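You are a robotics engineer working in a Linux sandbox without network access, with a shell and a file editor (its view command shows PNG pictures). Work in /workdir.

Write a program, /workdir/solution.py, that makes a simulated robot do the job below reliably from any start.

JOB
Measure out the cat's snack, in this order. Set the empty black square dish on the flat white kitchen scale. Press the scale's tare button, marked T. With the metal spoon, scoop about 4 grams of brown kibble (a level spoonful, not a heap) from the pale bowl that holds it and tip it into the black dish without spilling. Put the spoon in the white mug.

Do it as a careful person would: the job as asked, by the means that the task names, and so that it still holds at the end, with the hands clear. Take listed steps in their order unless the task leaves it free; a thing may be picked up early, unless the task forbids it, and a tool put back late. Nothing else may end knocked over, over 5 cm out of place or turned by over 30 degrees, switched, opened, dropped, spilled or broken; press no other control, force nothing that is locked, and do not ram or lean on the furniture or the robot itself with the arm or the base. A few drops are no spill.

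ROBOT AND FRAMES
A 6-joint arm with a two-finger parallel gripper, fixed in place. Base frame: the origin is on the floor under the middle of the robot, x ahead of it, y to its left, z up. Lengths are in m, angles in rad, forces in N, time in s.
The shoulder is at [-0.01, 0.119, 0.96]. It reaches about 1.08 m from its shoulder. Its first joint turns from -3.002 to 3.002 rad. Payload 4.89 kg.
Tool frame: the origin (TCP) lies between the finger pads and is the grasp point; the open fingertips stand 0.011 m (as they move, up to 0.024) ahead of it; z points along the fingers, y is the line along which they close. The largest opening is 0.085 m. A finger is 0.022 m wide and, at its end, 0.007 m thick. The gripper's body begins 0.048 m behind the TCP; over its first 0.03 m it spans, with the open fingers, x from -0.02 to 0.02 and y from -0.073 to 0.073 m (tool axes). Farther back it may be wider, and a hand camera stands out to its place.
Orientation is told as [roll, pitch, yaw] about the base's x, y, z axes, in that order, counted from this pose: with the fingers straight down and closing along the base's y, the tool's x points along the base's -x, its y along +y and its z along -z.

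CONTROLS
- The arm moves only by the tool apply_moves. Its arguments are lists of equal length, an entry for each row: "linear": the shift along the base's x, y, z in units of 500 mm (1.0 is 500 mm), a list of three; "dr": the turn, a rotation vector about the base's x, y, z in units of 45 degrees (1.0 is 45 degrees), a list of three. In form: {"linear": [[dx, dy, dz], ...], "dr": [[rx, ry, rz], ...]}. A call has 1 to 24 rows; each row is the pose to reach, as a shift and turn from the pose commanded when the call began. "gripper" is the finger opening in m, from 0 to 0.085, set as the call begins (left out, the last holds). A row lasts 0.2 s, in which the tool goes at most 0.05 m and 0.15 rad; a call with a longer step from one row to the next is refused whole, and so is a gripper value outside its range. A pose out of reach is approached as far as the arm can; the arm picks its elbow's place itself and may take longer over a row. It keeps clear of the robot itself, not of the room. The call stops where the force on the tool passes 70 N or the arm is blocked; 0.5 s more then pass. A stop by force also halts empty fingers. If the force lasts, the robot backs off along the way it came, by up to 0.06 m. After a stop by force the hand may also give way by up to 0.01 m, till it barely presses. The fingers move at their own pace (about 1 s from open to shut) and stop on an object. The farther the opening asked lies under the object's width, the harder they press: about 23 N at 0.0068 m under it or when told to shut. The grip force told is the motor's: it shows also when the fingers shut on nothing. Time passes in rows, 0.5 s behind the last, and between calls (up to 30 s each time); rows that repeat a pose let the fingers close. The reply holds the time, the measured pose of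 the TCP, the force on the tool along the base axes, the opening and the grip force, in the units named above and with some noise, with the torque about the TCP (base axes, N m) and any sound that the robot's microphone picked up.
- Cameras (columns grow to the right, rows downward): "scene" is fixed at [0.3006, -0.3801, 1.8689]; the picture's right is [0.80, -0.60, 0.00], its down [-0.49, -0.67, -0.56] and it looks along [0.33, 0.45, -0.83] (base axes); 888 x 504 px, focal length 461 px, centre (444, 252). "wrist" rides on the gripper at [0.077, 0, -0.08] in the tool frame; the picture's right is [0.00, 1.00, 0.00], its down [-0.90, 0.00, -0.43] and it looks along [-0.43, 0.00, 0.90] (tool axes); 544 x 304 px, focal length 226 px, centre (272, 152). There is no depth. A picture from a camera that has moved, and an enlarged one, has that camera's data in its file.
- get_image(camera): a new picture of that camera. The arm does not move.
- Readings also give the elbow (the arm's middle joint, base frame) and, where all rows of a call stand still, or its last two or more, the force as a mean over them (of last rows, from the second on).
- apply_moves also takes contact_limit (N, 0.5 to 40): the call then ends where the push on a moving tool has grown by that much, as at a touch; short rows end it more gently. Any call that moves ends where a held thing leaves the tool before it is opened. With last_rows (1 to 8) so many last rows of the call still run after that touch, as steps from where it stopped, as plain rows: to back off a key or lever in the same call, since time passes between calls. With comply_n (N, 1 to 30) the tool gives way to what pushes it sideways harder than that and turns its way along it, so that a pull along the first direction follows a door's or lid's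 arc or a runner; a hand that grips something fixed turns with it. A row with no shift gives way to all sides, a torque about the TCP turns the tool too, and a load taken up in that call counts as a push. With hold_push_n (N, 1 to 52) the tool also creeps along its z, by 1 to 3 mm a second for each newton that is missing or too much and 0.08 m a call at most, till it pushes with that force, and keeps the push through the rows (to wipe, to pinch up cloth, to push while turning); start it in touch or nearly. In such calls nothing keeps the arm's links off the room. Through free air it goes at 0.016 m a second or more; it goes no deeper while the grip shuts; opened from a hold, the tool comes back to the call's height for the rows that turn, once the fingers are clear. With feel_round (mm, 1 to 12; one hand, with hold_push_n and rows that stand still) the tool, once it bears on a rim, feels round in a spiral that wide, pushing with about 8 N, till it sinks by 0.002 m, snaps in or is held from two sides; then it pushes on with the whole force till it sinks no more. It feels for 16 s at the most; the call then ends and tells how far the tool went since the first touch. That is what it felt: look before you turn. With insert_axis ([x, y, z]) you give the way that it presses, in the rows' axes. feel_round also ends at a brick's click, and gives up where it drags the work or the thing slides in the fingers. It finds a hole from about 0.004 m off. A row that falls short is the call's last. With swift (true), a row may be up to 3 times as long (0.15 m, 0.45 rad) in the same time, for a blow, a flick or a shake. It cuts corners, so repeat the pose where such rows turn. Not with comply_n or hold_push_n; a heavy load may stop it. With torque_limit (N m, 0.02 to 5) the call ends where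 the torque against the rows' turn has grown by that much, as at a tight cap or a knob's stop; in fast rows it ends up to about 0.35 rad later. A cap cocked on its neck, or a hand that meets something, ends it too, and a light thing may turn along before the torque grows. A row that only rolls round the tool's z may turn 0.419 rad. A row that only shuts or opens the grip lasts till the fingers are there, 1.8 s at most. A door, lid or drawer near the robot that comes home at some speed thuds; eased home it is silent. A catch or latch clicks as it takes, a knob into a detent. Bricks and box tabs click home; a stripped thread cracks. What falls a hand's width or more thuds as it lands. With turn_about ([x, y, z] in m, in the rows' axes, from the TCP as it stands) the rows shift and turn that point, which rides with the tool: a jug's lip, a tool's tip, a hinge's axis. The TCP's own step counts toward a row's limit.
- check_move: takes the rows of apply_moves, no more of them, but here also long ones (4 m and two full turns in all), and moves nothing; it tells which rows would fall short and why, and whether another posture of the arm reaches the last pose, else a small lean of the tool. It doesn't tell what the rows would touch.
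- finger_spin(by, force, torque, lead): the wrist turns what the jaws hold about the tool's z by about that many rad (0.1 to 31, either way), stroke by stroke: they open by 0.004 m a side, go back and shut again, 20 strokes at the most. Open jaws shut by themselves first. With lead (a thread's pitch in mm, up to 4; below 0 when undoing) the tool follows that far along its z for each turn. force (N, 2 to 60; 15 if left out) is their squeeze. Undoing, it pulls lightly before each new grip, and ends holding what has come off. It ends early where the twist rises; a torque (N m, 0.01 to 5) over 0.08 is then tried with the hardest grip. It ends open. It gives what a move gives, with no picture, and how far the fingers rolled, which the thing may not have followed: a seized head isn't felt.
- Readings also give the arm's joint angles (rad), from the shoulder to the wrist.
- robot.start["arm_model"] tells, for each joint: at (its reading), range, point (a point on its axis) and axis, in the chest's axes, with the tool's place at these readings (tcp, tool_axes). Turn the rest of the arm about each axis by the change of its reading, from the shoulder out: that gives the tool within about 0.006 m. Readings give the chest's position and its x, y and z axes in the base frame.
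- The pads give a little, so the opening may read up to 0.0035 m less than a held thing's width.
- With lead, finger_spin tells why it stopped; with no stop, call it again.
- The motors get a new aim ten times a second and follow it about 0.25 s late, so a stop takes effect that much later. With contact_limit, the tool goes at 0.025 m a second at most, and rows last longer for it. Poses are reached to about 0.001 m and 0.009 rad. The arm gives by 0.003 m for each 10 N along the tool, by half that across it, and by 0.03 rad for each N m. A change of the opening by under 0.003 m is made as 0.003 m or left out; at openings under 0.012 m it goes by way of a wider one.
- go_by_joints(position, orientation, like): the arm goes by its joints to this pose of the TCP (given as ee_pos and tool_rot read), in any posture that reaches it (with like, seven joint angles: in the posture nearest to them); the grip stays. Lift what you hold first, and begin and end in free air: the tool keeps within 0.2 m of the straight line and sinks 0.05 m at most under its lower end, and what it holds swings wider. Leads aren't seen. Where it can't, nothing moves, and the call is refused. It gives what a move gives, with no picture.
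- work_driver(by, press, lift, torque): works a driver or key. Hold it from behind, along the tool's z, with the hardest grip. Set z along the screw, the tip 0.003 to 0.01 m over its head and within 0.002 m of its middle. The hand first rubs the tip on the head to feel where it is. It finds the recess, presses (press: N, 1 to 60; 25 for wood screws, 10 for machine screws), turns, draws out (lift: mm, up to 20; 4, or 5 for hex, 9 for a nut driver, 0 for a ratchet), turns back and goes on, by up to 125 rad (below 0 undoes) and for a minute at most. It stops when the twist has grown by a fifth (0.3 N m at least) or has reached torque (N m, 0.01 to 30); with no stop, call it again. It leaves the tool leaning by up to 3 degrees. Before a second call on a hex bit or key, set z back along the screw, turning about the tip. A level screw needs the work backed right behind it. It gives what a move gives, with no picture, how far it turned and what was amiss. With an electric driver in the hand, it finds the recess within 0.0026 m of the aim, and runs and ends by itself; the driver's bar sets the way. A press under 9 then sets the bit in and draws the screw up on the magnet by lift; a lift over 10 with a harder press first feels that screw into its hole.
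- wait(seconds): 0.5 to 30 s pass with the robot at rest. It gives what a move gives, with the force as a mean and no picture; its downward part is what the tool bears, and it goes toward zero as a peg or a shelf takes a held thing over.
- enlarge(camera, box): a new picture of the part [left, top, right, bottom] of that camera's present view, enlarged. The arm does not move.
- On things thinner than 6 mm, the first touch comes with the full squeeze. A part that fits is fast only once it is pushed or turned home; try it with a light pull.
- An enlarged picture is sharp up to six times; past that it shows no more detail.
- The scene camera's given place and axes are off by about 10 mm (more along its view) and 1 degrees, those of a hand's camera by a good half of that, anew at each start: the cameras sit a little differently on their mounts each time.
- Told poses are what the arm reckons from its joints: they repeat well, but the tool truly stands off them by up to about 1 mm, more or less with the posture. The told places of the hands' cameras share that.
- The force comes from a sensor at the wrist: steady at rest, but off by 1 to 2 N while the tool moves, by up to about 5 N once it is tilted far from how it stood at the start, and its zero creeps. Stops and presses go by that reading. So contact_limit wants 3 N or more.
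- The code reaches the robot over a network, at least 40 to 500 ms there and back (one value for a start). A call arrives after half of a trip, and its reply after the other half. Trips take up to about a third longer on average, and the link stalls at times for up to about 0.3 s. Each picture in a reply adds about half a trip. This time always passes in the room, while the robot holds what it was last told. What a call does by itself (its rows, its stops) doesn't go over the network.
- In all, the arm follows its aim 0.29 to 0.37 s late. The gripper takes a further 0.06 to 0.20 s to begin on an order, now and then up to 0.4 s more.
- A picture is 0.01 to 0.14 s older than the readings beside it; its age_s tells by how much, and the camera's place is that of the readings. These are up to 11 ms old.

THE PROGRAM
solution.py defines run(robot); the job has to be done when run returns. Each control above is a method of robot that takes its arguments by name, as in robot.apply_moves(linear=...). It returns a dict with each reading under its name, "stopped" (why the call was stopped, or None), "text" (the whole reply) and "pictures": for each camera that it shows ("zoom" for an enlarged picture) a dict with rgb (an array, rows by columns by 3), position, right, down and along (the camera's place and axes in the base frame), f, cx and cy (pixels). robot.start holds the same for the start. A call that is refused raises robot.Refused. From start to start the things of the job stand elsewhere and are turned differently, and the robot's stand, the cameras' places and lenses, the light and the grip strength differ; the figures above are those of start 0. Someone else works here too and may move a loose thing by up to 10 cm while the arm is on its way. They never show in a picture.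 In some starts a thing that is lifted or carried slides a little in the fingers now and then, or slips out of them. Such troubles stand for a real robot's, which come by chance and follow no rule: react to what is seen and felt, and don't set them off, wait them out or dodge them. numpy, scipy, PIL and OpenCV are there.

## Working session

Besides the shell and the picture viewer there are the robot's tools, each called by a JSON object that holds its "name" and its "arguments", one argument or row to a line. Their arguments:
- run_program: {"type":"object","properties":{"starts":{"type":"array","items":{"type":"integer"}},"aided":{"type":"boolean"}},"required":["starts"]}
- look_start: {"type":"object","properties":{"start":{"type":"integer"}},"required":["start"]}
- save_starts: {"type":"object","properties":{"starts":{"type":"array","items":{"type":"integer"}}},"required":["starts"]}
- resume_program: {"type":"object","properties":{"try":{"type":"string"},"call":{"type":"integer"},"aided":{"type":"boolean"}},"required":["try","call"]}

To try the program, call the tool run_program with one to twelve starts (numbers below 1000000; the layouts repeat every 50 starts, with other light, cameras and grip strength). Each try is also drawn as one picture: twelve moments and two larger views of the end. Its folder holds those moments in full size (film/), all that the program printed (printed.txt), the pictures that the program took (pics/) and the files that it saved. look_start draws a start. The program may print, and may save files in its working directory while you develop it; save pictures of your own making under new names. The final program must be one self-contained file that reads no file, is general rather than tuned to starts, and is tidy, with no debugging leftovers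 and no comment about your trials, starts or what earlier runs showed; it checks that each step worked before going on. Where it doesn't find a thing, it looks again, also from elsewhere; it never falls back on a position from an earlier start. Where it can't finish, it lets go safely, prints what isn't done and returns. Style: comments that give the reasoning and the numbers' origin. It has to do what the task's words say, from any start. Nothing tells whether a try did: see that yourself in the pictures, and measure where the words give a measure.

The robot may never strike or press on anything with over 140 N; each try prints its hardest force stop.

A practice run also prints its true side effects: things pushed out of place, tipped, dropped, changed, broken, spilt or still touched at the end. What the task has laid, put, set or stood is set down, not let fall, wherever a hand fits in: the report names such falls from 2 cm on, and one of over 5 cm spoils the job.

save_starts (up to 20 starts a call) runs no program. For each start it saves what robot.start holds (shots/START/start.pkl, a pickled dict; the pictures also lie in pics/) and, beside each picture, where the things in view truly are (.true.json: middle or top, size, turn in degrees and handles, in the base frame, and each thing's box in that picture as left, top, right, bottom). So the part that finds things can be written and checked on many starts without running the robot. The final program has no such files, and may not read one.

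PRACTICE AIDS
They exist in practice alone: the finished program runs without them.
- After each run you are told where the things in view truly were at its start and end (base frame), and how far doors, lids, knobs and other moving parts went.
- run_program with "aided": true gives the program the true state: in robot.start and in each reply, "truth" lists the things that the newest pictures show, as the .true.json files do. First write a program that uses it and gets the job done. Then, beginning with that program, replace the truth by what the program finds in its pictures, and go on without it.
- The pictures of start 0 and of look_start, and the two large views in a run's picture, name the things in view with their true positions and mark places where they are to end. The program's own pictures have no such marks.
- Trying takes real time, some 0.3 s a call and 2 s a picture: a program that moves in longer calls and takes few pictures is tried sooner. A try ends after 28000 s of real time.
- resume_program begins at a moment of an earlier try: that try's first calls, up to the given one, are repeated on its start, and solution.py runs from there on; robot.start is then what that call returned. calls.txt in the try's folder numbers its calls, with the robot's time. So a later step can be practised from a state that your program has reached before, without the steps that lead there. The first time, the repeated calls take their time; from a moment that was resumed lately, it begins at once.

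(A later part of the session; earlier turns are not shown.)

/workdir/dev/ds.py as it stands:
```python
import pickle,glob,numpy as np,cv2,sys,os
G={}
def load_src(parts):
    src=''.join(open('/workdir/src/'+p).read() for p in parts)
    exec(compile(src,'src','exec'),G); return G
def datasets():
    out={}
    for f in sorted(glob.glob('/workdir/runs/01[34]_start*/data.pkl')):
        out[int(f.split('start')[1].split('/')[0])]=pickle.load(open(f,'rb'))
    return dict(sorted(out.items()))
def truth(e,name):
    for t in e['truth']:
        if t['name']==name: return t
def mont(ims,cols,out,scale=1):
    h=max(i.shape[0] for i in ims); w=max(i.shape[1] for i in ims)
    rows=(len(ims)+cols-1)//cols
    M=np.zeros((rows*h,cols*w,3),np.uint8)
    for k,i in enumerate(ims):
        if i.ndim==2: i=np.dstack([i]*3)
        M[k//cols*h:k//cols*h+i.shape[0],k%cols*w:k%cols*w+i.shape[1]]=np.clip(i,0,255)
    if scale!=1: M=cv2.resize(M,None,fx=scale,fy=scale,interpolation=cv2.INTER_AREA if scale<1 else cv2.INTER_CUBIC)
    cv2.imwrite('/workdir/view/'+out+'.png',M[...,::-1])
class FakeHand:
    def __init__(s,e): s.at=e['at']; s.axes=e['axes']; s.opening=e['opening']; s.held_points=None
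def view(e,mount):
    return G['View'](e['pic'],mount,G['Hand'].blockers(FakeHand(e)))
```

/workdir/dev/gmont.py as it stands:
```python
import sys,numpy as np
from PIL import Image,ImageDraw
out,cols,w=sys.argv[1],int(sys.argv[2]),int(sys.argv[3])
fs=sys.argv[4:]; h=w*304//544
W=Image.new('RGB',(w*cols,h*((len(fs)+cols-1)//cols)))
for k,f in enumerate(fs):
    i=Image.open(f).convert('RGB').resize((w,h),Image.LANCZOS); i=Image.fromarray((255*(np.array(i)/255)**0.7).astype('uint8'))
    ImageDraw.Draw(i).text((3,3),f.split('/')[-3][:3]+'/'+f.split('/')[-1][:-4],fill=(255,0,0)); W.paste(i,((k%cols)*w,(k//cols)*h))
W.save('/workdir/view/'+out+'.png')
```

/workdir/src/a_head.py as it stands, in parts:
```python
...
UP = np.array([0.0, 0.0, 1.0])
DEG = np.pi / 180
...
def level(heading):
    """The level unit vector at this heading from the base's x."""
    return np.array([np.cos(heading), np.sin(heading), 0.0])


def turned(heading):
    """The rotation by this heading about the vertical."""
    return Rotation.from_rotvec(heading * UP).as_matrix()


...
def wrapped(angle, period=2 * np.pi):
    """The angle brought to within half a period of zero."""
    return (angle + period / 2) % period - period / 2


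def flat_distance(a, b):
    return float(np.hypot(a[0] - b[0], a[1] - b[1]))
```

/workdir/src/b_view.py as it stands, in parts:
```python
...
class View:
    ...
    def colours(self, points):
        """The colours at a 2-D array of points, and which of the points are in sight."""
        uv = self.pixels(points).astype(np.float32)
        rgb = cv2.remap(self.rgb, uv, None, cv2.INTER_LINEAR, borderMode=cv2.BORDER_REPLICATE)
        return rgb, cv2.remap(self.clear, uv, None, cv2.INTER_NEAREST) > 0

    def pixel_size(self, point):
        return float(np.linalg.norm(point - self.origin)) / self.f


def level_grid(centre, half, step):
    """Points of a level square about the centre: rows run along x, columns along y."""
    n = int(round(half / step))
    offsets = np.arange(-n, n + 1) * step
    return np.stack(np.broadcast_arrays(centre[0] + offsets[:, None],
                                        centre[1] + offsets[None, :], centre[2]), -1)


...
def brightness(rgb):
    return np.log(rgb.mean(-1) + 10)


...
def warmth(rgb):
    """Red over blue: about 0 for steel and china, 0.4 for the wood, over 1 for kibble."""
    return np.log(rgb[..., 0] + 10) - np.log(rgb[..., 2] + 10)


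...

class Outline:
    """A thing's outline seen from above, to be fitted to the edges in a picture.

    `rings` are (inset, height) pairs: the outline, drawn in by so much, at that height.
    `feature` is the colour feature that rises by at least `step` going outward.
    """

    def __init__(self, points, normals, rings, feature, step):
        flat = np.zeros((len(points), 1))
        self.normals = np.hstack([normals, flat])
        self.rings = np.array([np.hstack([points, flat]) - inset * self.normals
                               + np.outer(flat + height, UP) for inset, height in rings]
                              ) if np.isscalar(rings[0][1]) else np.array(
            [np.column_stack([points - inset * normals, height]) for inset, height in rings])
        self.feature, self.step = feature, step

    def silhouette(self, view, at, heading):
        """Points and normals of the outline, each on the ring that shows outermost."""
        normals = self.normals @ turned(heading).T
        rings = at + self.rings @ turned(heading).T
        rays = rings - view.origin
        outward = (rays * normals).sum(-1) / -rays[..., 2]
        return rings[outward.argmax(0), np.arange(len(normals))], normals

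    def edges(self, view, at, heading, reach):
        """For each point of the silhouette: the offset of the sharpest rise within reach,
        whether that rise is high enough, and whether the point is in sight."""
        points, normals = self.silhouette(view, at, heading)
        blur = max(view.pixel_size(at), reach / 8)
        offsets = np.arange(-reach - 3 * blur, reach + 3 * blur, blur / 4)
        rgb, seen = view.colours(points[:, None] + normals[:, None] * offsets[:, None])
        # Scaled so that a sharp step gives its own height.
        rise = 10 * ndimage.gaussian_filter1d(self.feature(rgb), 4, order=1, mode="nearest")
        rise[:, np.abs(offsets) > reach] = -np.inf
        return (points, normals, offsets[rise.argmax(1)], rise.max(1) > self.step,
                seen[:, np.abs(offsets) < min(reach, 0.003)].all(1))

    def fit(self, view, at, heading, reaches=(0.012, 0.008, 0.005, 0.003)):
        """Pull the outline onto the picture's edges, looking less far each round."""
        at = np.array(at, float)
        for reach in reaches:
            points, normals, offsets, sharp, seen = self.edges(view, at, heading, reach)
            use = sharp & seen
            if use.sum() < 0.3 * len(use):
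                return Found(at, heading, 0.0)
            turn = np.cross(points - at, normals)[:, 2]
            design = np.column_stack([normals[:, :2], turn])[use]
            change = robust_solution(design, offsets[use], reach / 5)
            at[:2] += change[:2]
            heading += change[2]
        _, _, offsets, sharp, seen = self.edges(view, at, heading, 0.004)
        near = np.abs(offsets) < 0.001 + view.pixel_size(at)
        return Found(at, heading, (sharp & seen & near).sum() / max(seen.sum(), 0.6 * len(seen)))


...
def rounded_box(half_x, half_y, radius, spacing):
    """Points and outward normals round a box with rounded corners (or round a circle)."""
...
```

View /workdir/view/a.png

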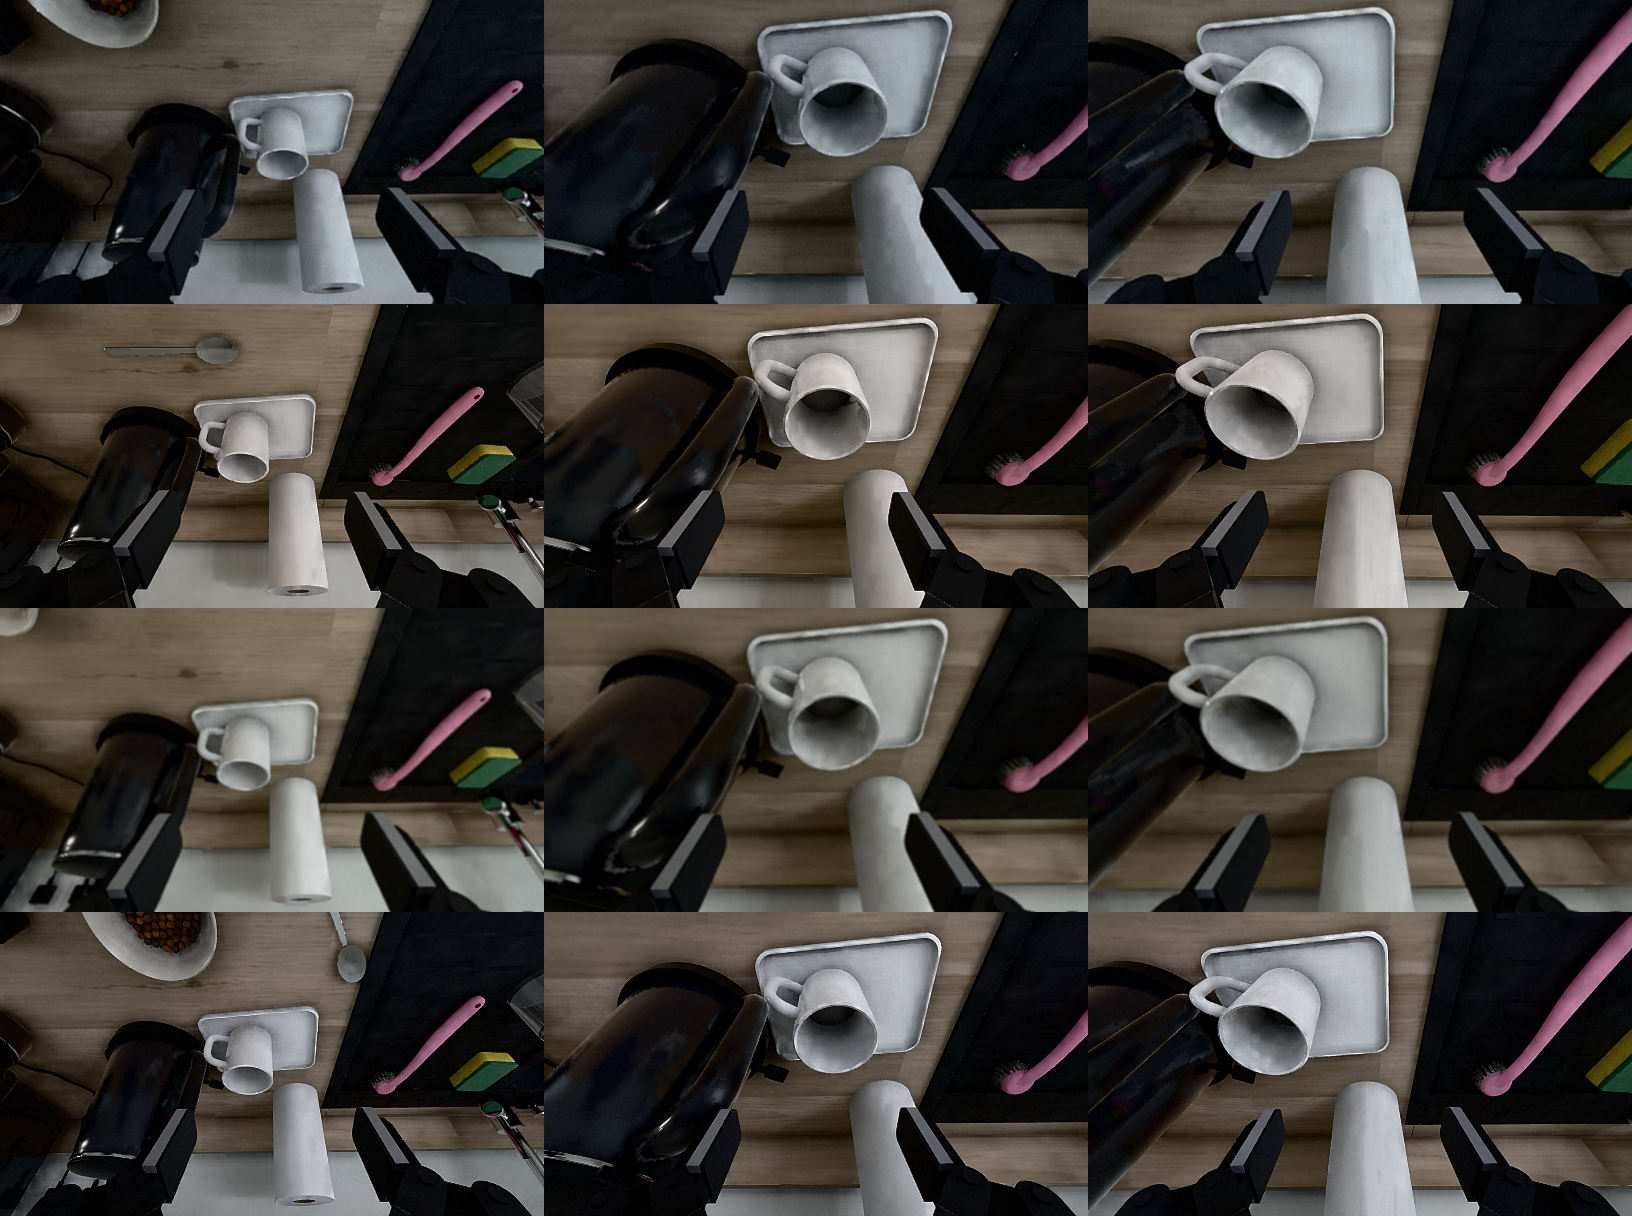

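View /workdir/view/b.png

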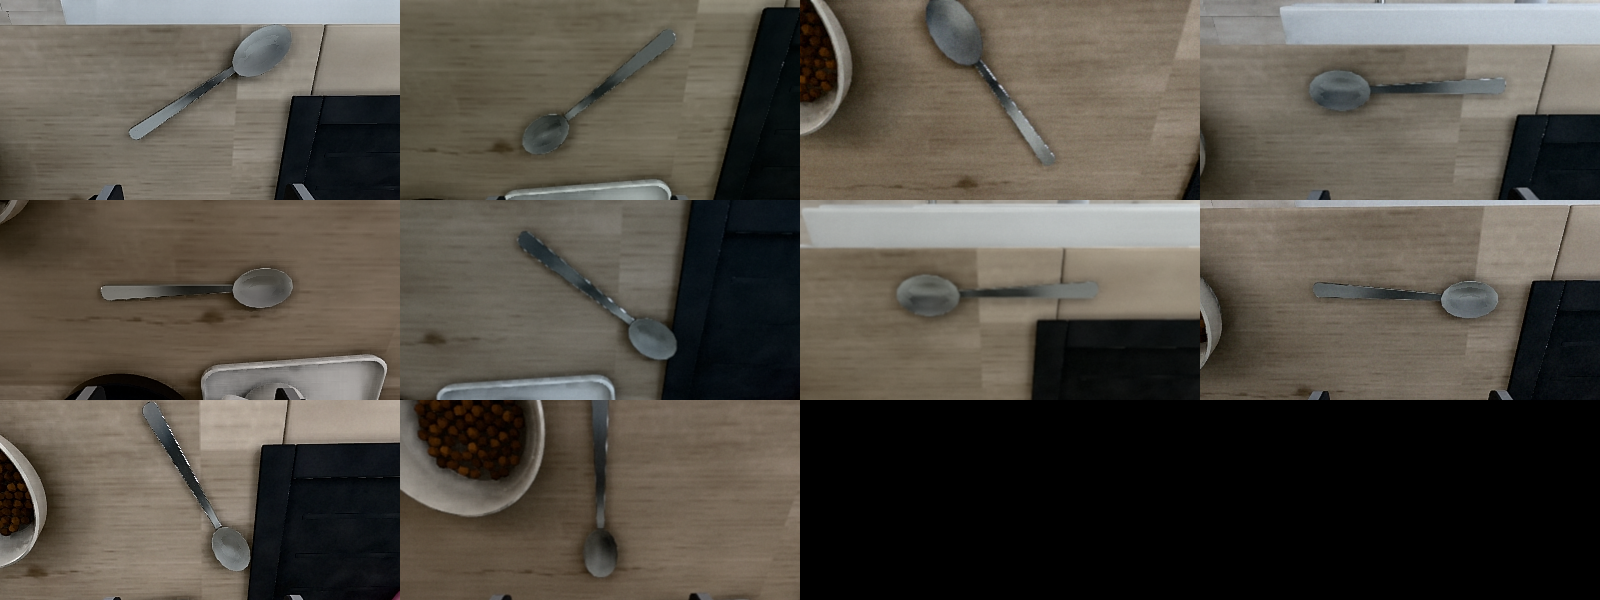

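```bash
cd /workdir && python - <<'EOF'
s=open('src/b_view.py').read()
a=s.index('class Outline:'); b=s.index('    def silhouette')
s=s[:a]+'''class Outline:
    """A thing's outline seen from above, to be fitted to the edges in a picture.

    `rings` are (inset, height) pairs: the outline, drawn in by so much, at that height;
    the first is the rim. `feature` is a colour feature that rises by at least `step`
    along the normals.
    """

    def __init__(self, points, normals, rings, feature, step):
        flat = np.zeros(len(points))
        self.normals = np.column_stack([normals, flat])
        self.rings = np.array([np.column_stack([points - inset * normals, flat + height])
                               for inset, height in rings])
        self.feature, self.step = feature, step

    def search(self, view, centre, half, headings=(0.0,), count=6):
        """Fits at the likeliest places within `half` of the centre, the best first.

        The rim is slid over a level picture of the feature's slopes. The slopes are
        capped, so that many faint edges that agree outvote a single strong one.
        """
        cell, rim = 0.002, self.rings[0]
        margin = int(np.linalg.norm(rim[:, :2], axis=1).max() / cell) + 2
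        grid = level_grid(centre + rim[:, 2].mean() * UP, half + margin * cell, cell)
        rgb, seen = view.colours(grid)
        slopes = np.array([3 * ndimage.gaussian_filter(self.feature(rgb), 1.2, order=order)
                           for order in ((1, 0), (0, 1))]) * seen
        slopes /= np.maximum(np.hypot(*slopes), self.step)
        votes = []
        for heading in headings:
            kernels = np.zeros((2 * margin + 1, 2 * margin + 1, 2), np.float32)
            cells = np.round((rim @ turned(heading).T)[:, :2] / cell).astype(int) + margin
            np.add.at(kernels, tuple(cells.T), (self.normals @ turned(heading).T)[:, :2])
            votes.append(sum(cv2.filter2D(slopes[i], -1, kernels[..., i]) for i in (0, 1)))
        votes = np.array(votes)[:, margin:-margin, margin:-margin]
        best = votes.max(0)
        peaks = np.argwhere(best == ndimage.maximum_filter(best, 9))
        fits = [self.fit(view, np.append(grid[row + margin, column + margin, :2], centre[2]),
                         headings[votes[:, row, column].argmax()])
                for row, column in peaks[np.argsort(-best[tuple(peaks.T)])[:count]]]
        return sorted(fits, key=lambda found: -found.score)

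'''+s[b:]
s=s.replace("def fit(self, view, at, heading, reaches=(0.012, 0.008, 0.005, 0.003)):","def fit(self, view, at, heading, reaches=(0.006, 0.004, 0.003)):")
open('src/b_view.py','w').write(s)
EOF
cat > src/d_things.py <<'EOF'


# ---------------------------------------------------------------------------------------
# The loose things

DISH_HALF, DISH_HEIGHT = 0.0505, 0.044
DISH = Outline(*rounded_box(DISH_HALF, DISH_HALF, 0.018, 0.004),
               [(0.0, DISH_HEIGHT), (0.002, 0.004)], brightness, 0.2)

BOWL_RADIUS, BOWL_HEIGHT = 0.0653, 0.043
BOWL = Outline(*rounded_box(BOWL_RADIUS, BOWL_RADIUS, BOWL_RADIUS, 0.004),
               [(0.0, BOWL_HEIGHT), (0.0053, 0.026), (0.009, 0.0155), (0.013, 0.010)], darkness, 0.12)

MUG_RADIUS, MUG_WALL, MUG_HEIGHT, MUG_FLOOR = 0.039, 0.0035, 0.096, 0.013

# The spoon's frame: origin under its tip as it lies, x from the handle to the tip.
SPOON_LENGTH, CUP_HALF, CUP_HEIGHT, HANDLE_THICKNESS = 0.179, np.array([0.0275, 0.0175]), 0.008, 0.003
CUP_AT = np.array([-CUP_HALF[0], 0.0, CUP_HEIGHT])


def cup_rim():
    """Points and normals of the cup's elliptic rim, but for the stretch at the handle."""
    angles = np.linspace(-155 * DEG, 155 * DEG, 44)
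    circle = np.column_stack([np.cos(angles), np.sin(angles)])
    normals = circle / CUP_HALF
    return CUP_AT[:2] + circle * CUP_HALF, normals / np.linalg.norm(normals, axis=1)[:, None]


def spoon_outline():
    """The cup's rim, both edges of the handle (7 mm wide, growing to 14 mm) and its end."""
    points, normals = (list(part) for part in cup_rim())
    heights = [CUP_HEIGHT] * len(points)
    for share in np.linspace(0.05, 0.95, 28):
        x = -2 * CUP_HALF[0] - share * (SPOON_LENGTH - 2 * CUP_HALF[0])
        for side in (1, -1):
            points.append((x, side * 0.0035 * (1 + share)))
            normals.append((0.0, side))
    for y in (-0.003, 0.0, 0.003):
        points.append((-SPOON_LENGTH, y))
        normals.append((-1.0, 0.0))
    heights += [HANDLE_THICKNESS] * (len(points) - len(heights))
    return Outline(np.array(points), np.array(normals), [(0.0, np.array(heights))], warmth, 0.07)


SPOON = spoon_outline()


def mug_outline():
    """The mug's rim is a bright ring: its inner edge, and its outer edge facing in."""
    points, normals = rounded_box(MUG_RADIUS, MUG_RADIUS, MUG_RADIUS, 0.004)
    return Outline(np.vstack([points - MUG_WALL * normals, points]), np.vstack([normals, -normals]),
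                   [(0.0, MUG_HEIGHT)], brightness, 0.08)


MUG = mug_outline()
EOF
cat > dev/t3.py <<'EOF'
from ds import *
import time
load_src(['a_head.py','b_view.py','c_scale.py','d_things.py','f_hand.py']); globals().update(G)
D=datasets()
what=sys.argv[1]
O,name,heads,per={'dish':(DISH,'feeder dish',np.arange(0,90,6)*DEG,np.pi/2),'bowl':(BOWL,'cat bowl',(0.,),0),'spoon':(SPOON,'dessert spoon',np.arange(0,360,4)*DEG,2*np.pi),'mug':(MUG,'mug',(0.,),0)}[what]
for s,d in D.items():
    T=next(truth(e,name) for e in d['log'] if truth(e,name))
    c=np.array(T['centre']); c[2]=0.91; h=T['yaw']*DEG
    if what=='spoon': h+=np.pi/2; c=c+0.0895*level(h)
    if what=='mug': c=c+np.array([.009,.016,0])
    z=d['scale'][0][2]-0.018
    line=[]
    for e in d['log']:
        if e['tag'] in('survey',what):
            v=view(e,d['mount']); t=time.time()
            F=O.search(v,np.array([d['scale'][0][0]+0.1,e['at'][1],z]),0.3,heads); t=time.time()-t
            good=[f for f in F if flat_distance(f.at,c)<0.012]; bad=[f for f in F if flat_distance(f.at,c)>=0.012]
            g=good[0] if good else None
            line.append('%s %s bad %.2f'%(e['tag'][:2],'%.2f(%4.1f,%4.1f,%4.1f)'%(g.score,*(g.at-c)[:2]*1000,wrapped(g.heading-h,per)/DEG if per else 0) if g else '--'+' '*18,bad[0].score if bad else 0))
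    print(s,' | '.join(line),'%.1fs'%t)
EOF
cd dev; for w in dish bowl spoon mug; do echo $w; python t3.py $w; done
```

```text
dish
1 su --                   bad 0.41 | su 0.76(-0.1, 0.8, 0.1) bad 0.37 | su 0.74(-0.2,-2.4, 0.2) bad 0.45 | di 1.00(-0.4,-1.0, 0.1) bad 0.33 0.3s
2 su --                   bad 0.45 | su 0.79(-1.5, 1.3, 0.3) bad 0.53 | su 0.74(-1.7,-2.9, 0.1) bad 0.45 | di 0.95(-0.7,-0.0,-0.3) bad 0.51 0.2s
3 su --                   bad 0.54 | su 0.60(-1.2, 4.9, 0.2) bad 0.45 | su 0.58(-1.5, 0.3, 0.5) bad 0.53 | di 0.77(-1.1, 1.0,-0.0) bad 0.39 0.3s
5 su --                   bad 0.46 | su 0.75(-0.9, 0.8,-0.5) bad 0.40 | su 0.77(-1.2,-5.1, 0.2) bad 0.51 | di 0.76(-0.7, 0.4,-0.4) bad 0.31 0.3s
6 su --                   bad 0.35 | su 0.96( 0.5,-1.4,-1.6) bad 0.39 | su 0.80(-1.1,-2.5,-0.4) bad 0.51 | di 0.99(-0.7,-0.1,-0.4) bad 0.55 0.2s
7 su --                   bad 0.36 | su 0.67(-4.5, 2.9,-0.3) bad 0.41 | su 0.86(-0.9,-1.4,-0.4) bad 0.32 | di 0.78(-1.3,-0.4,-0.3) bad 0.22 0.3s
9 su --                   bad 0.37 | su 0.61(-1.8,-0.8,-1.9) bad 0.32 | su 0.65(-1.9,-3.3, 0.2) bad 0.46 | di 0.74(-0.6, 1.1,-0.2) bad 0.53 0.3s
13 su --                   bad 0.73 | su 0.78(-1.2, 3.1,-0.4) bad 0.37 | su 0.80(-0.1,-1.4,-0.7) bad 0.43 | di 0.95( 0.0, 1.0,-0.4) bad 0.27 0.3s
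17 su --                   bad 0.73 | su 1.00(-1.0, 0.1,-0.5) bad 0.35 | su 1.00(-0.3,-1.7, 0.0) bad 0.42 | di 1.00(-0.1,-0.1,-0.3) bad 0.34 0.3s
18 su --                   bad 0.53 | su 0.75(-1.3, 2.0,-0.2) bad 0.42 | su 0.75( 1.5,-1.8, 0.5) bad 0.33 | di 1.00(-0.2, 1.1, 0.2) bad 0.37 0.3s
bowl
1 su 1.00(-1.0, 0.1, 0.0) bad 0.51 | su 1.00(-1.6,-0.3, 0.0) bad 0.38 | su --                   bad 0.46 | bo 1.00(-0.8,-0.8, 0.0) bad 0.33 0.0s
2 su --                   bad 0.49 | su 1.00(-1.5,-1.1, 0.0) bad 0.48 | su 0.86(-1.0,-1.8, 0.0) bad 0.44 | bo 1.00(-1.3,-0.4, 0.0) bad 0.00 0.0s
3 su --                   bad 0.45 | su 0.83( 0.5, 1.2, 0.0) bad 0.30 | su --                   bad 0.34 | bo 0.80(-0.5, 0.8, 0.0) bad 0.43 0.0s
5 su 1.00( 0.8,-1.1, 0.0) bad 0.41 | su 1.00(-1.1,-1.3, 0.0) bad 0.30 | su --                   bad 0.32 | bo 1.00(-1.0,-0.4, 0.0) bad 0.37 0.0s
6 su --                   bad 0.44 | su 0.91( 0.1,-0.3, 0.0) bad 0.28 | su --                   bad 0.34 | bo 0.81(-0.5, 0.2, 0.0) bad 0.47 0.0s
7 su --                   bad 0.43 | su 1.00(-3.3, 0.1, 0.0) bad 0.38 | su --                   bad 0.50 | bo 1.00(-1.1,-0.7, 0.0) bad 0.36 0.0s
9 su 0.88(-0.0, 2.0, 0.0) bad 0.39 | su 0.89(-0.5, 0.9, 0.0) bad 0.28 | su --                   bad 0.31 | bo 0.88(-0.8,-0.4, 0.0) bad 0.00 0.0s
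13 su 0.98(-0.8, 2.7, 0.0) bad 0.45 | su 1.00(-1.2, 0.9, 0.0) bad 0.25 | su --                   bad 0.46 | bo 1.00(-0.1, 0.6, 0.0) bad 0.49 0.0s
17 su 1.00(-1.7, 1.7, 0.0) bad 0.49 | su 0.94(-1.3, 0.8, 0.0) bad 0.29 | su --                   bad 0.39 | bo 1.00(-0.8, 0.2, 0.0) bad 0.25 0.0s
18 su 0.87( 0.6, 0.9, 0.0) bad 0.48 | su 0.94( 0.8, 1.1, 0.0) bad 0.56 | su --                   bad 0.59 | bo 0.83(-0.4, 1.6, 0.0) bad 0.37 0.0s
spoon
1 su 1.00( 0.3, 0.3,-0.2) bad 0.64 | su --                   bad 0.93 | su --                   bad 0.60 | sp 0.96( 0.5, 0.5,-0.2) bad 0.40 1.4s
2 su 1.00( 1.6,-0.4, 0.4) bad 0.72 | su 1.00( 1.1,-1.7, 0.6) bad 0.92 | su --                   bad 0.52 | sp 1.00( 0.9,-0.7, 0.4) bad 0.42 1.5s
3 su 1.00(-0.3, 2.5,-0.6) bad 0.57 | su 1.00(-0.5, 0.4,-0.3) bad 0.75 | su --                   bad 0.62 | sp 0.97( 0.6, 0.6, 0.3) bad 0.54 1.6s
5 su 1.00( 1.1,-1.9, 0.3) bad 0.70 | su 0.99( 1.3,-6.1, 0.8) bad 0.68 | su --                   bad 0.55 | sp 1.00( 0.0,-0.8, 0.3) bad 0.39 1.6s
6 su 0.96( 1.7, 0.1, 0.4) bad 0.83 | su 0.85( 0.1, 0.4, 0.6) bad 0.73 | su --                   bad 0.67 | sp 1.00(-1.2, 0.4, 0.4) bad 0.64 1.4s
7 su 0.85(-1.8, 0.6,-0.1) bad 0.58 | su --                   bad 0.91 | su --                   bad 0.67 | sp 0.85( 1.3,-1.4,-0.4) bad 0.60 1.5s
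9 su 1.00( 1.0,-1.6, 0.6) bad 0.69 | su --                   bad 0.90 | su --                   bad 0.53 | sp 1.00(-0.4,-0.9, 0.1) bad 0.34 1.6s
13 su 1.00(-0.0, 1.3, 0.2) bad 0.67 | su --                   bad 0.74 | su --                   bad 0.55 | sp 1.00( 0.3, 1.0, 0.1) bad 0.50 1.4s
17 su 0.95( 0.5, 0.1,-0.4) bad 0.63 | su --                   bad 0.89 | su --                   bad 0.56 | sp 0.99( 0.7,-0.4,-0.4) bad 0.63 1.4s
18 su 0.90( 1.9,-0.1,-0.3) bad 0.78 | su 0.99( 2.9, 1.1,-0.1) bad 0.75 | su --                   bad 0.51 | sp 1.00( 1.7, 1.2,-0.2) bad 0.57 1.4s
mug
1 su 0.72(-0.8, 0.2, 0.0) bad 0.40 | su --                   bad 0.49 | su --                   bad 0.62 | mu 0.72(-1.1,-0.2, 0.0) bad 0.57 | mu 0.72(-0.6,-0.3, 0.0) bad 0.40 | mu 0.63( 0.1,-0.1, 0.0) bad 0.47 0.0s
2 su 0.68( 0.9,-1.3, 0.0) bad 0.45 | su --                   bad 0.44 | su --                   bad 0.54 | mu 0.69( 0.1,-0.4, 0.0) bad 0.36 | mu 0.63(-0.5, 0.0, 0.0) bad 0.37 | mu 0.65(-0.8,-0.4, 0.0) bad 0.37 0.0s
3 su 0.70( 1.8, 2.3, 0.0) bad 0.50 | su --                   bad 0.57 | su --                   bad 0.55 | mu 0.61( 2.0, 1.8, 0.0) bad 0.36 | mu 0.73( 0.2, 0.7, 0.0) bad 0.54 | mu 0.57(-0.1, 0.1, 0.0) bad 0.44 0.0s
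5 su 0.70( 1.5,-0.5, 0.0) bad 0.47 | su --                   bad 0.53 | su --                   bad 0.58 | mu 0.72( 0.3,-0.8, 0.0) bad 0.40 | mu 0.73(-1.1, 0.1, 0.0) bad 0.51 | mu 0.66(-0.3, 0.0, 0.0) bad 0.38 0.0s
6 su 0.65( 2.4, 0.5, 0.0) bad 0.42 | su --                   bad 0.67 | su --                   bad 0.51 | mu 0.76( 1.0, 0.9, 0.0) bad 0.30 | mu 0.68(-0.2, 0.4, 0.0) bad 0.37 | mu 0.53( 0.5, 0.1, 0.0) bad 0.42 0.0s
7 su 0.60(-4.3, 0.4, 0.0) bad 0.41 | su --                   bad 0.47 | su --                   bad 0.55 | mu 0.60(-1.5,-0.3, 0.0) bad 0.39 | mu 0.64( 0.0,-0.6, 0.0) bad 0.38 | mu 0.60( 0.1,-1.6, 0.0) bad 0.42 0.0s
9 su 0.64( 0.2,-1.1, 0.0) bad 0.39 | su 0.00(-3.3,-0.2, 0.0) bad 0.53 | su --                   bad 0.47 | mu 0.62(-0.0, 0.4, 0.0) bad 0.41 | mu 0.64(-0.6, 0.1, 0.0) bad 0.32 | mu 0.57(-0.1, 0.1, 0.0) bad 0.37 0.0s
13 su 0.74(-0.8, 1.3, 0.0) bad 0.47 | su --                   bad 0.42 | su --                   bad 0.60 | mu 0.75(-0.4, 1.5, 0.0) bad 0.40 | mu 0.68(-0.1, 1.2, 0.0) bad 0.45 | mu 0.69( 0.4, 0.9, 0.0) bad 0.48 0.0s
17 su 0.69(-1.7,-0.4, 0.0) bad 0.51 | su --                   bad 0.51 | su --                   bad 0.48 | mu 0.82(-1.3, 0.1, 0.0) bad 0.46 | mu 0.72(-0.4, 0.4, 0.0) bad 0.47 | mu 0.65(-0.5, 0.7, 0.0) bad 0.42 0.0s
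18 su 0.56( 1.3, 0.0, 0.0) bad 0.53 | su --                   bad 0.46 | su --                   bad 0.50 | mu 0.72( 1.0, 1.3, 0.0) bad 0.38 | mu 0.68(-0.6, 1.6, 0.0) bad 0.44 | mu 0.63(-1.2, 1.1, 0.0) bad 0.46 0.0s
```

```bash
cd /workdir/dev && cat > t4.py <<'EOF'
from ds import *
load_src(['a_head.py','b_view.py','c_scale.py','d_things.py','f_hand.py']); globals().update(G)
D=datasets()
BOWL.feature=lambda rgb: warmth(rgb)-brightness(rgb)
def stats(O,v,f,depth,z=None):
    p,n=O.silhouette(v,f.at,f.heading)
    rim=f.at+O.rings[0]@turned(f.heading).T
    ins=rim-n*depth
    if z is not None: ins[:,2]=f.at[2]+z
    rgb,seen=v.colours(np.array([ins,p+n*0.008]))
    s=seen.all(0)
    if s.sum()<3: return (0,0,0)
    return np.median((brightness(rgb[0])-brightness(rgb[1]))[s]),np.median((warmth(rgb[0])-warmth(rgb[1]))[s]),np.percentile((warmth(rgb[0])-warmth(rgb[1]))[s],75)
for what in ('dish','bowl','spoon','mug'):
  O,name,heads,depth,zz={'dish':(DISH,'feeder dish',np.arange(0,90,6)*DEG,0.012,None),'bowl':(BOWL,'cat bowl',(0.,),0.045,0.011),'spoon':(SPOON,'dessert spoon',np.arange(0,360,4)*DEG,0.003,None),'mug':(MUG,'mug',(0.,),0.012,None)}[what]
  Gd=[];Bd=[]
  for s,d in D.items():
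    T=next(truth(e,name) for e in d['log'] if truth(e,name))
    c=np.array(T['centre']); c[2]=0.91; h=T['yaw']*DEG
    if what=='spoon': h+=np.pi/2; c=c+0.0895*level(h)
    if what=='mug': c=c+np.array([.009,.016,0])
    z=d['scale'][0][2]-0.018
    for e in d['log']:
        if e['tag'] in('survey',what) or what!='spoon':
            v=view(e,d['mount'])
            F=O.search(v,np.array([d['scale'][0][0]+0.1,e['at'][1],z]),0.3,heads)
            for f in F:
                if f.score>0.5: (Gd if flat_distance(f.at,c)<0.012 else Bd).append((f.score,*stats(O,v,f,depth,zz),v.pixel_size(f.at)*1000,flat_distance(f.at,c),s))
  Gd=np.array(Gd);Bd=np.array(Bd); np.set_printoptions(precision=2,suppress=True,linewidth=150)
  print(what,len(Gd),len(Bd)); print(' good min',Gd.min(0)[:5],'\n good max',Gd.max(0)[:5], '\n good p10',np.percentile(Gd,10,axis=0)[:5])
  print(Bd[np.argsort(-Bd[:,0])][:10])
EOF
python t4.py
```

```text
dish 72 18
 good min [ 0.53 -2.24 -0.86 -0.6   1.02] 
 good max [ 1.   -0.9  -0.08  0.05  2.06] 
 good p10 [ 0.64 -1.94 -0.59 -0.42  1.06]
[[ 0.73 -1.42 -0.14  0.04  2.68  0.7  13.  ]
 [ 0.73 -1.6  -0.    0.07  2.68  0.63 17.  ]
 [ 0.62 -1.83 -0.11  0.17  1.09  0.02  6.  ]
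 [ 0.59 -1.99 -0.07  0.28  1.09  0.03  9.  ]
 [ 0.55 -1.53  0.01  0.15  1.08  0.02  6.  ]
 [ 0.54 -1.24 -0.14  0.1   2.58  0.73  3.  ]
 [ 0.53 -0.6  -0.33  0.02  2.34  0.28  3.  ]
 [ 0.53 -1.8  -0.4   0.36  1.92  0.02  2.  ]
 [ 0.53 -1.38 -0.04  0.41  1.02  0.02  9.  ]
 [ 0.53 -0.2  -0.    0.12  2.47  0.41 18.  ]]
bowl 48 15
 good min [ 0.7  -1.55 -0.08  0.63  1.02] 
 good max [1.   0.13 0.88 1.03 2.17] 
 good p10 [ 0.81 -1.33  0.52  0.77  1.06]
[[ 0.67 -0.37 -0.4  -0.22  2.18  0.31  5.  ]
 [ 0.64  0.4  -0.01  0.02  2.5   0.48  6.  ]
 [ 0.64  0.35  0.05  0.1   2.49  0.47  7.  ]
 [ 0.62  0.9  -0.24 -0.05  2.79  0.41  7.  ]
 [ 0.58  0.62 -0.19 -0.03  2.54  0.32 17.  ]
 [ 0.56  0.38  0.01  0.05  2.47  0.55 18.  ]
 [ 0.54  0.33  0.    0.16  1.59  0.24  5.  ]
 [ 0.53  0.64 -0.29 -0.06  2.49  0.34  1.  ]
 [ 0.53  0.33 -0.01  0.14  1.59  0.24  5.  ]
 [ 0.52  0.67 -0.15 -0.05  2.76  0.42 18.  ]]
spoon 25 116
 good min [ 0.85 -0.27 -0.32 -0.28  0.97] 
 good max [ 1.    0.2  -0.21 -0.17  2.17] 
 good p10 [ 0.87 -0.19 -0.3  -0.26  1.04]
[[ 0.93 -0.14 -0.18 -0.13  2.47  0.56  1.  ]
 [ 0.92 -0.35 -0.34 -0.17  2.7   0.22  2.  ]
 [ 0.91 -0.37 -0.27 -0.19  2.71  0.34  7.  ]
 [ 0.9  -0.33 -0.21 -0.12  2.5   0.39  9.  ]
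 [ 0.89 -0.32 -0.23 -0.08  2.61  0.34 17.  ]
 [ 0.88 -0.3  -0.24 -0.13  2.47  0.45  1.  ]
 [ 0.83 -0.08 -0.13 -0.05  2.73  0.27  6.  ]
 [ 0.83 -0.37 -0.28 -0.15  2.62  0.33  7.  ]
 [ 0.82 -0.35 -0.34 -0.21  2.67  0.21  2.  ]
 [ 0.79 -0.24 -0.29 -0.18  2.55  0.31  7.  ]]
mug 41 52
 good min [ 0.53 -0.31 -0.05  0.03  1.23] 
 good max [0.82 0.06 0.04 0.33 2.3 ] 
 good p10 [ 0.6  -0.23 -0.02  0.07  1.26]
[[ 0.75  0.05 -0.03  0.06  1.58  0.49  1.  ]
 [ 0.75 -0.07 -0.01  0.04  1.44  0.54  6.  ]
 [ 0.67 -0.13  0.06  0.32  2.65  0.44  6.  ]
 [ 0.64  0.09  0.02  0.14  1.63  0.36  6.  ]
 [ 0.64 -0.11  0.02  0.11  1.6   0.49 13.  ]
 [ 0.64 -0.15 -0.01  0.37  1.43  0.39  1.  ]
 [ 0.62  0.34 -0.1   0.29  1.17  0.21 17.  ]
 [ 0.62 -0.05  0.04  0.45  1.92  0.48  1.  ]
 [ 0.61 -0.17  0.07  0.43  1.93  0.49  1.  ]
 [ 0.6  -0.01  0.07  0.67  1.92  0.48 13.  ]]
```

```bash
cd /workdir && ls runs/012_start12/pics/*.png | tail -40 | awk 'NR%4==2||NR%4==3||NR%4==0' | head -18 | xargs python dev/gmont.py a 3 544; cat dev/vis0.py | head -20; tail -45 runs/012_start12/solution.py
```

```text
import json,glob,cv2,numpy as np
from PIL import Image
from scipy.spatial.transform import Rotation as Rot
from scipy.optimize import least_squares
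from scipy import ndimage as ndi
def load(f):
    d={k:(np.array(v) if isinstance(v,list) else v) for k,v in json.load(open(f[:-4]+'.json')).items()}
    d['rgb']=np.array(Image.open(f).convert('RGB')); return d
class View:
    def __init__(s,p,m=np.zeros(6)):
        s.pic=p;s.rgb=p['rgb'].astype(np.float32); A=np.column_stack([p['right'],p['down'],p['along']])
        s.o=p['position']+A@m[:3]; s.A=A@Rot.from_rotvec(m[3:6]).as_matrix(); s.f=p['f']*(1+(m[6] if len(m)>6 else 0)); s.c=np.array([p['cx'],p['cy']])-0.5
    def px(s,X):
        q=(np.asarray(X)-s.o)@s.A; return s.c+s.f*q[...,:2]/q[...,2:]
    def ray(s,uv):
        q=(np.asarray(uv)-s.c)/s.f; return np.concatenate([q,np.ones_like(q[...,:1])],-1)@s.A.T
    def onz(s,uv,z):
        d=s.ray(uv); return s.o+d*((z-s.o[2])/d[...,2])[...,None]
    def sample(s,X,img=None):
        uv=s.px(X).astype(np.float32); return cv2.remap(s.rgb if img is None else img,uv[...,0],uv[...,1],cv2.INTER_CUBIC)
    u,v,z=proj(p,X); w=p['f']*half/z; h=w*504/888
    u=np.clip(u,w,888-w);v=np.clip(v,h,504-h)
    o=a.r.enlarge(camera='scene',box=[int(u-w),int(v-h),int(u+w),int(v+h)]); return o['pictures']['zoom']
def hd(h): return np.array([np.cos(h),np.sin(h),0])
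def toolR(h,t):
    d=hd(h); x=np.cos(t)*d-np.sin(t)*Z; z=-np.cos(t)*Z-np.sin(t)*d
    return np.column_stack([x,np.cross(z,x),z])
D=np.radians
def mforce(a): return np.array(a.note(a.r.wait(seconds=.5))['mean force'])
def turn_via(a,p,h0,h1,t):
    hs=np.linspace(h0,h1,6)[1:]; p0=a.p
    a.path([(p0+(np.array(p)-p0)*(i+1)/5,toolR(h,t)) for i,h in enumerate(hs)])
def grab(a,sp,A,L):
    h=D(sp['yaw']+90)%(2*np.pi); d=hd(h); c=np.array(sp['centre']); g=c+d*(0.0895-L); g[2]=0.91
    R=toolR(h,-A); corner=np.array([-0.011*np.sign(A),0,0.024]); gp=np.array([-0.006*np.sign(A),0,0.024])
    p=g-R@gp; p[2]=0.91-(R@corner)[2]
    a.go([a.p[0],a.p[1],1.15]); a.go([p[0],p[1],1.1],gripper=0.03)
    turn_via(a,p+0.03*Z,np.pi,h,-A)
    a.go(p+0.006*Z)
    o=a.go(p-0.006*Z,v=0.002,contact_limit=3); print('touch',a.p-p,o['contact_force'])
    print(mforce(a))
    o=a.go(a.p,gripper=0.0,hold=5); print(o['opening'],o['grip_force'],o['contact_force'],a.p-p)
    tip=c+d*0.0895; tip[2]=0.918
    tt=a.R.T@(tip-a.p)
    a.go(a.p+0.02*Z,v=0.005); a.go(a.p+0.07*Z); print(a.o['opening'],mforce(a),tt)
    return h,tt
def thmin(r,z,m=2.0):
    for t in np.arange(0,80,0.25):
        if z+(r+61.5)*np.tan(D(t))-8.5/np.cos(D(t))>=43.5+m: return t
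def run(robot):
    a=Arm(robot); A=D(8); tt=np.array([0.08175,-0.0008,0.0292])
    C=np.array([0.589,0.083,0.932]); H=D(270); d=hd(H)
    def pose(r,z,th=None,l=0):
        th=thmin(r,z) if th is None else th
        R=toolR(H,D(th)-A); t=C+d*r/1000+np.cross(Z,d)*l/1000; t[2]=0.91+z/1000; return t-R@tt,R
    def look(): robot.enlarge(camera='wrist',box=[172,0,372,112])
    for r0,z0 in [(15,9.5),(15,9.5),(22,9.5),(15,11),(22,11),(8,9.5),(15,12.5),(28,9.5),(15,14),(18,10)]:
        a.go(*pose(30,75,0,-70)); zoom(a,C-[0,0,.02],0.14)
        b,s=truth(a.o,'cat bowl'),truth(a.o,'dessert spoon'); C=np.array(b['centre']); print(r0,z0,C,s['tilt'],s['foot_top_z'])
        a.path([pose(r0,60,20),pose(r0-2,22,55)],w=0.15); a.go(*pose(r0,z0,55),v=0.004)
        rs=np.linspace(r0,40,5)[1:]; k=np.linspace(1,0,5)[1:]
        a.path([pose(r,z0,thmin(r,z0)*(1-w)+55*w) for r,w in zip(rs,k)]+[pose(*q) for q in [(45,z0+3),(50,17),(54,24)]]+[pose(56,35),pose(50,48,2),pose(35,58,0,-8)],v=0.007,w=0.08)
        look(); a.go(*pose(35,58,0,8),v=0.01); look()
        a.path([pose(35,65,0),pose(130,65,0)],v=0.02); look()
        a.path([pose(25,60,0),pose(22,32,35),pose(22,32,45),pose(22,60,10)],v=0.02,w=0.15)
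```

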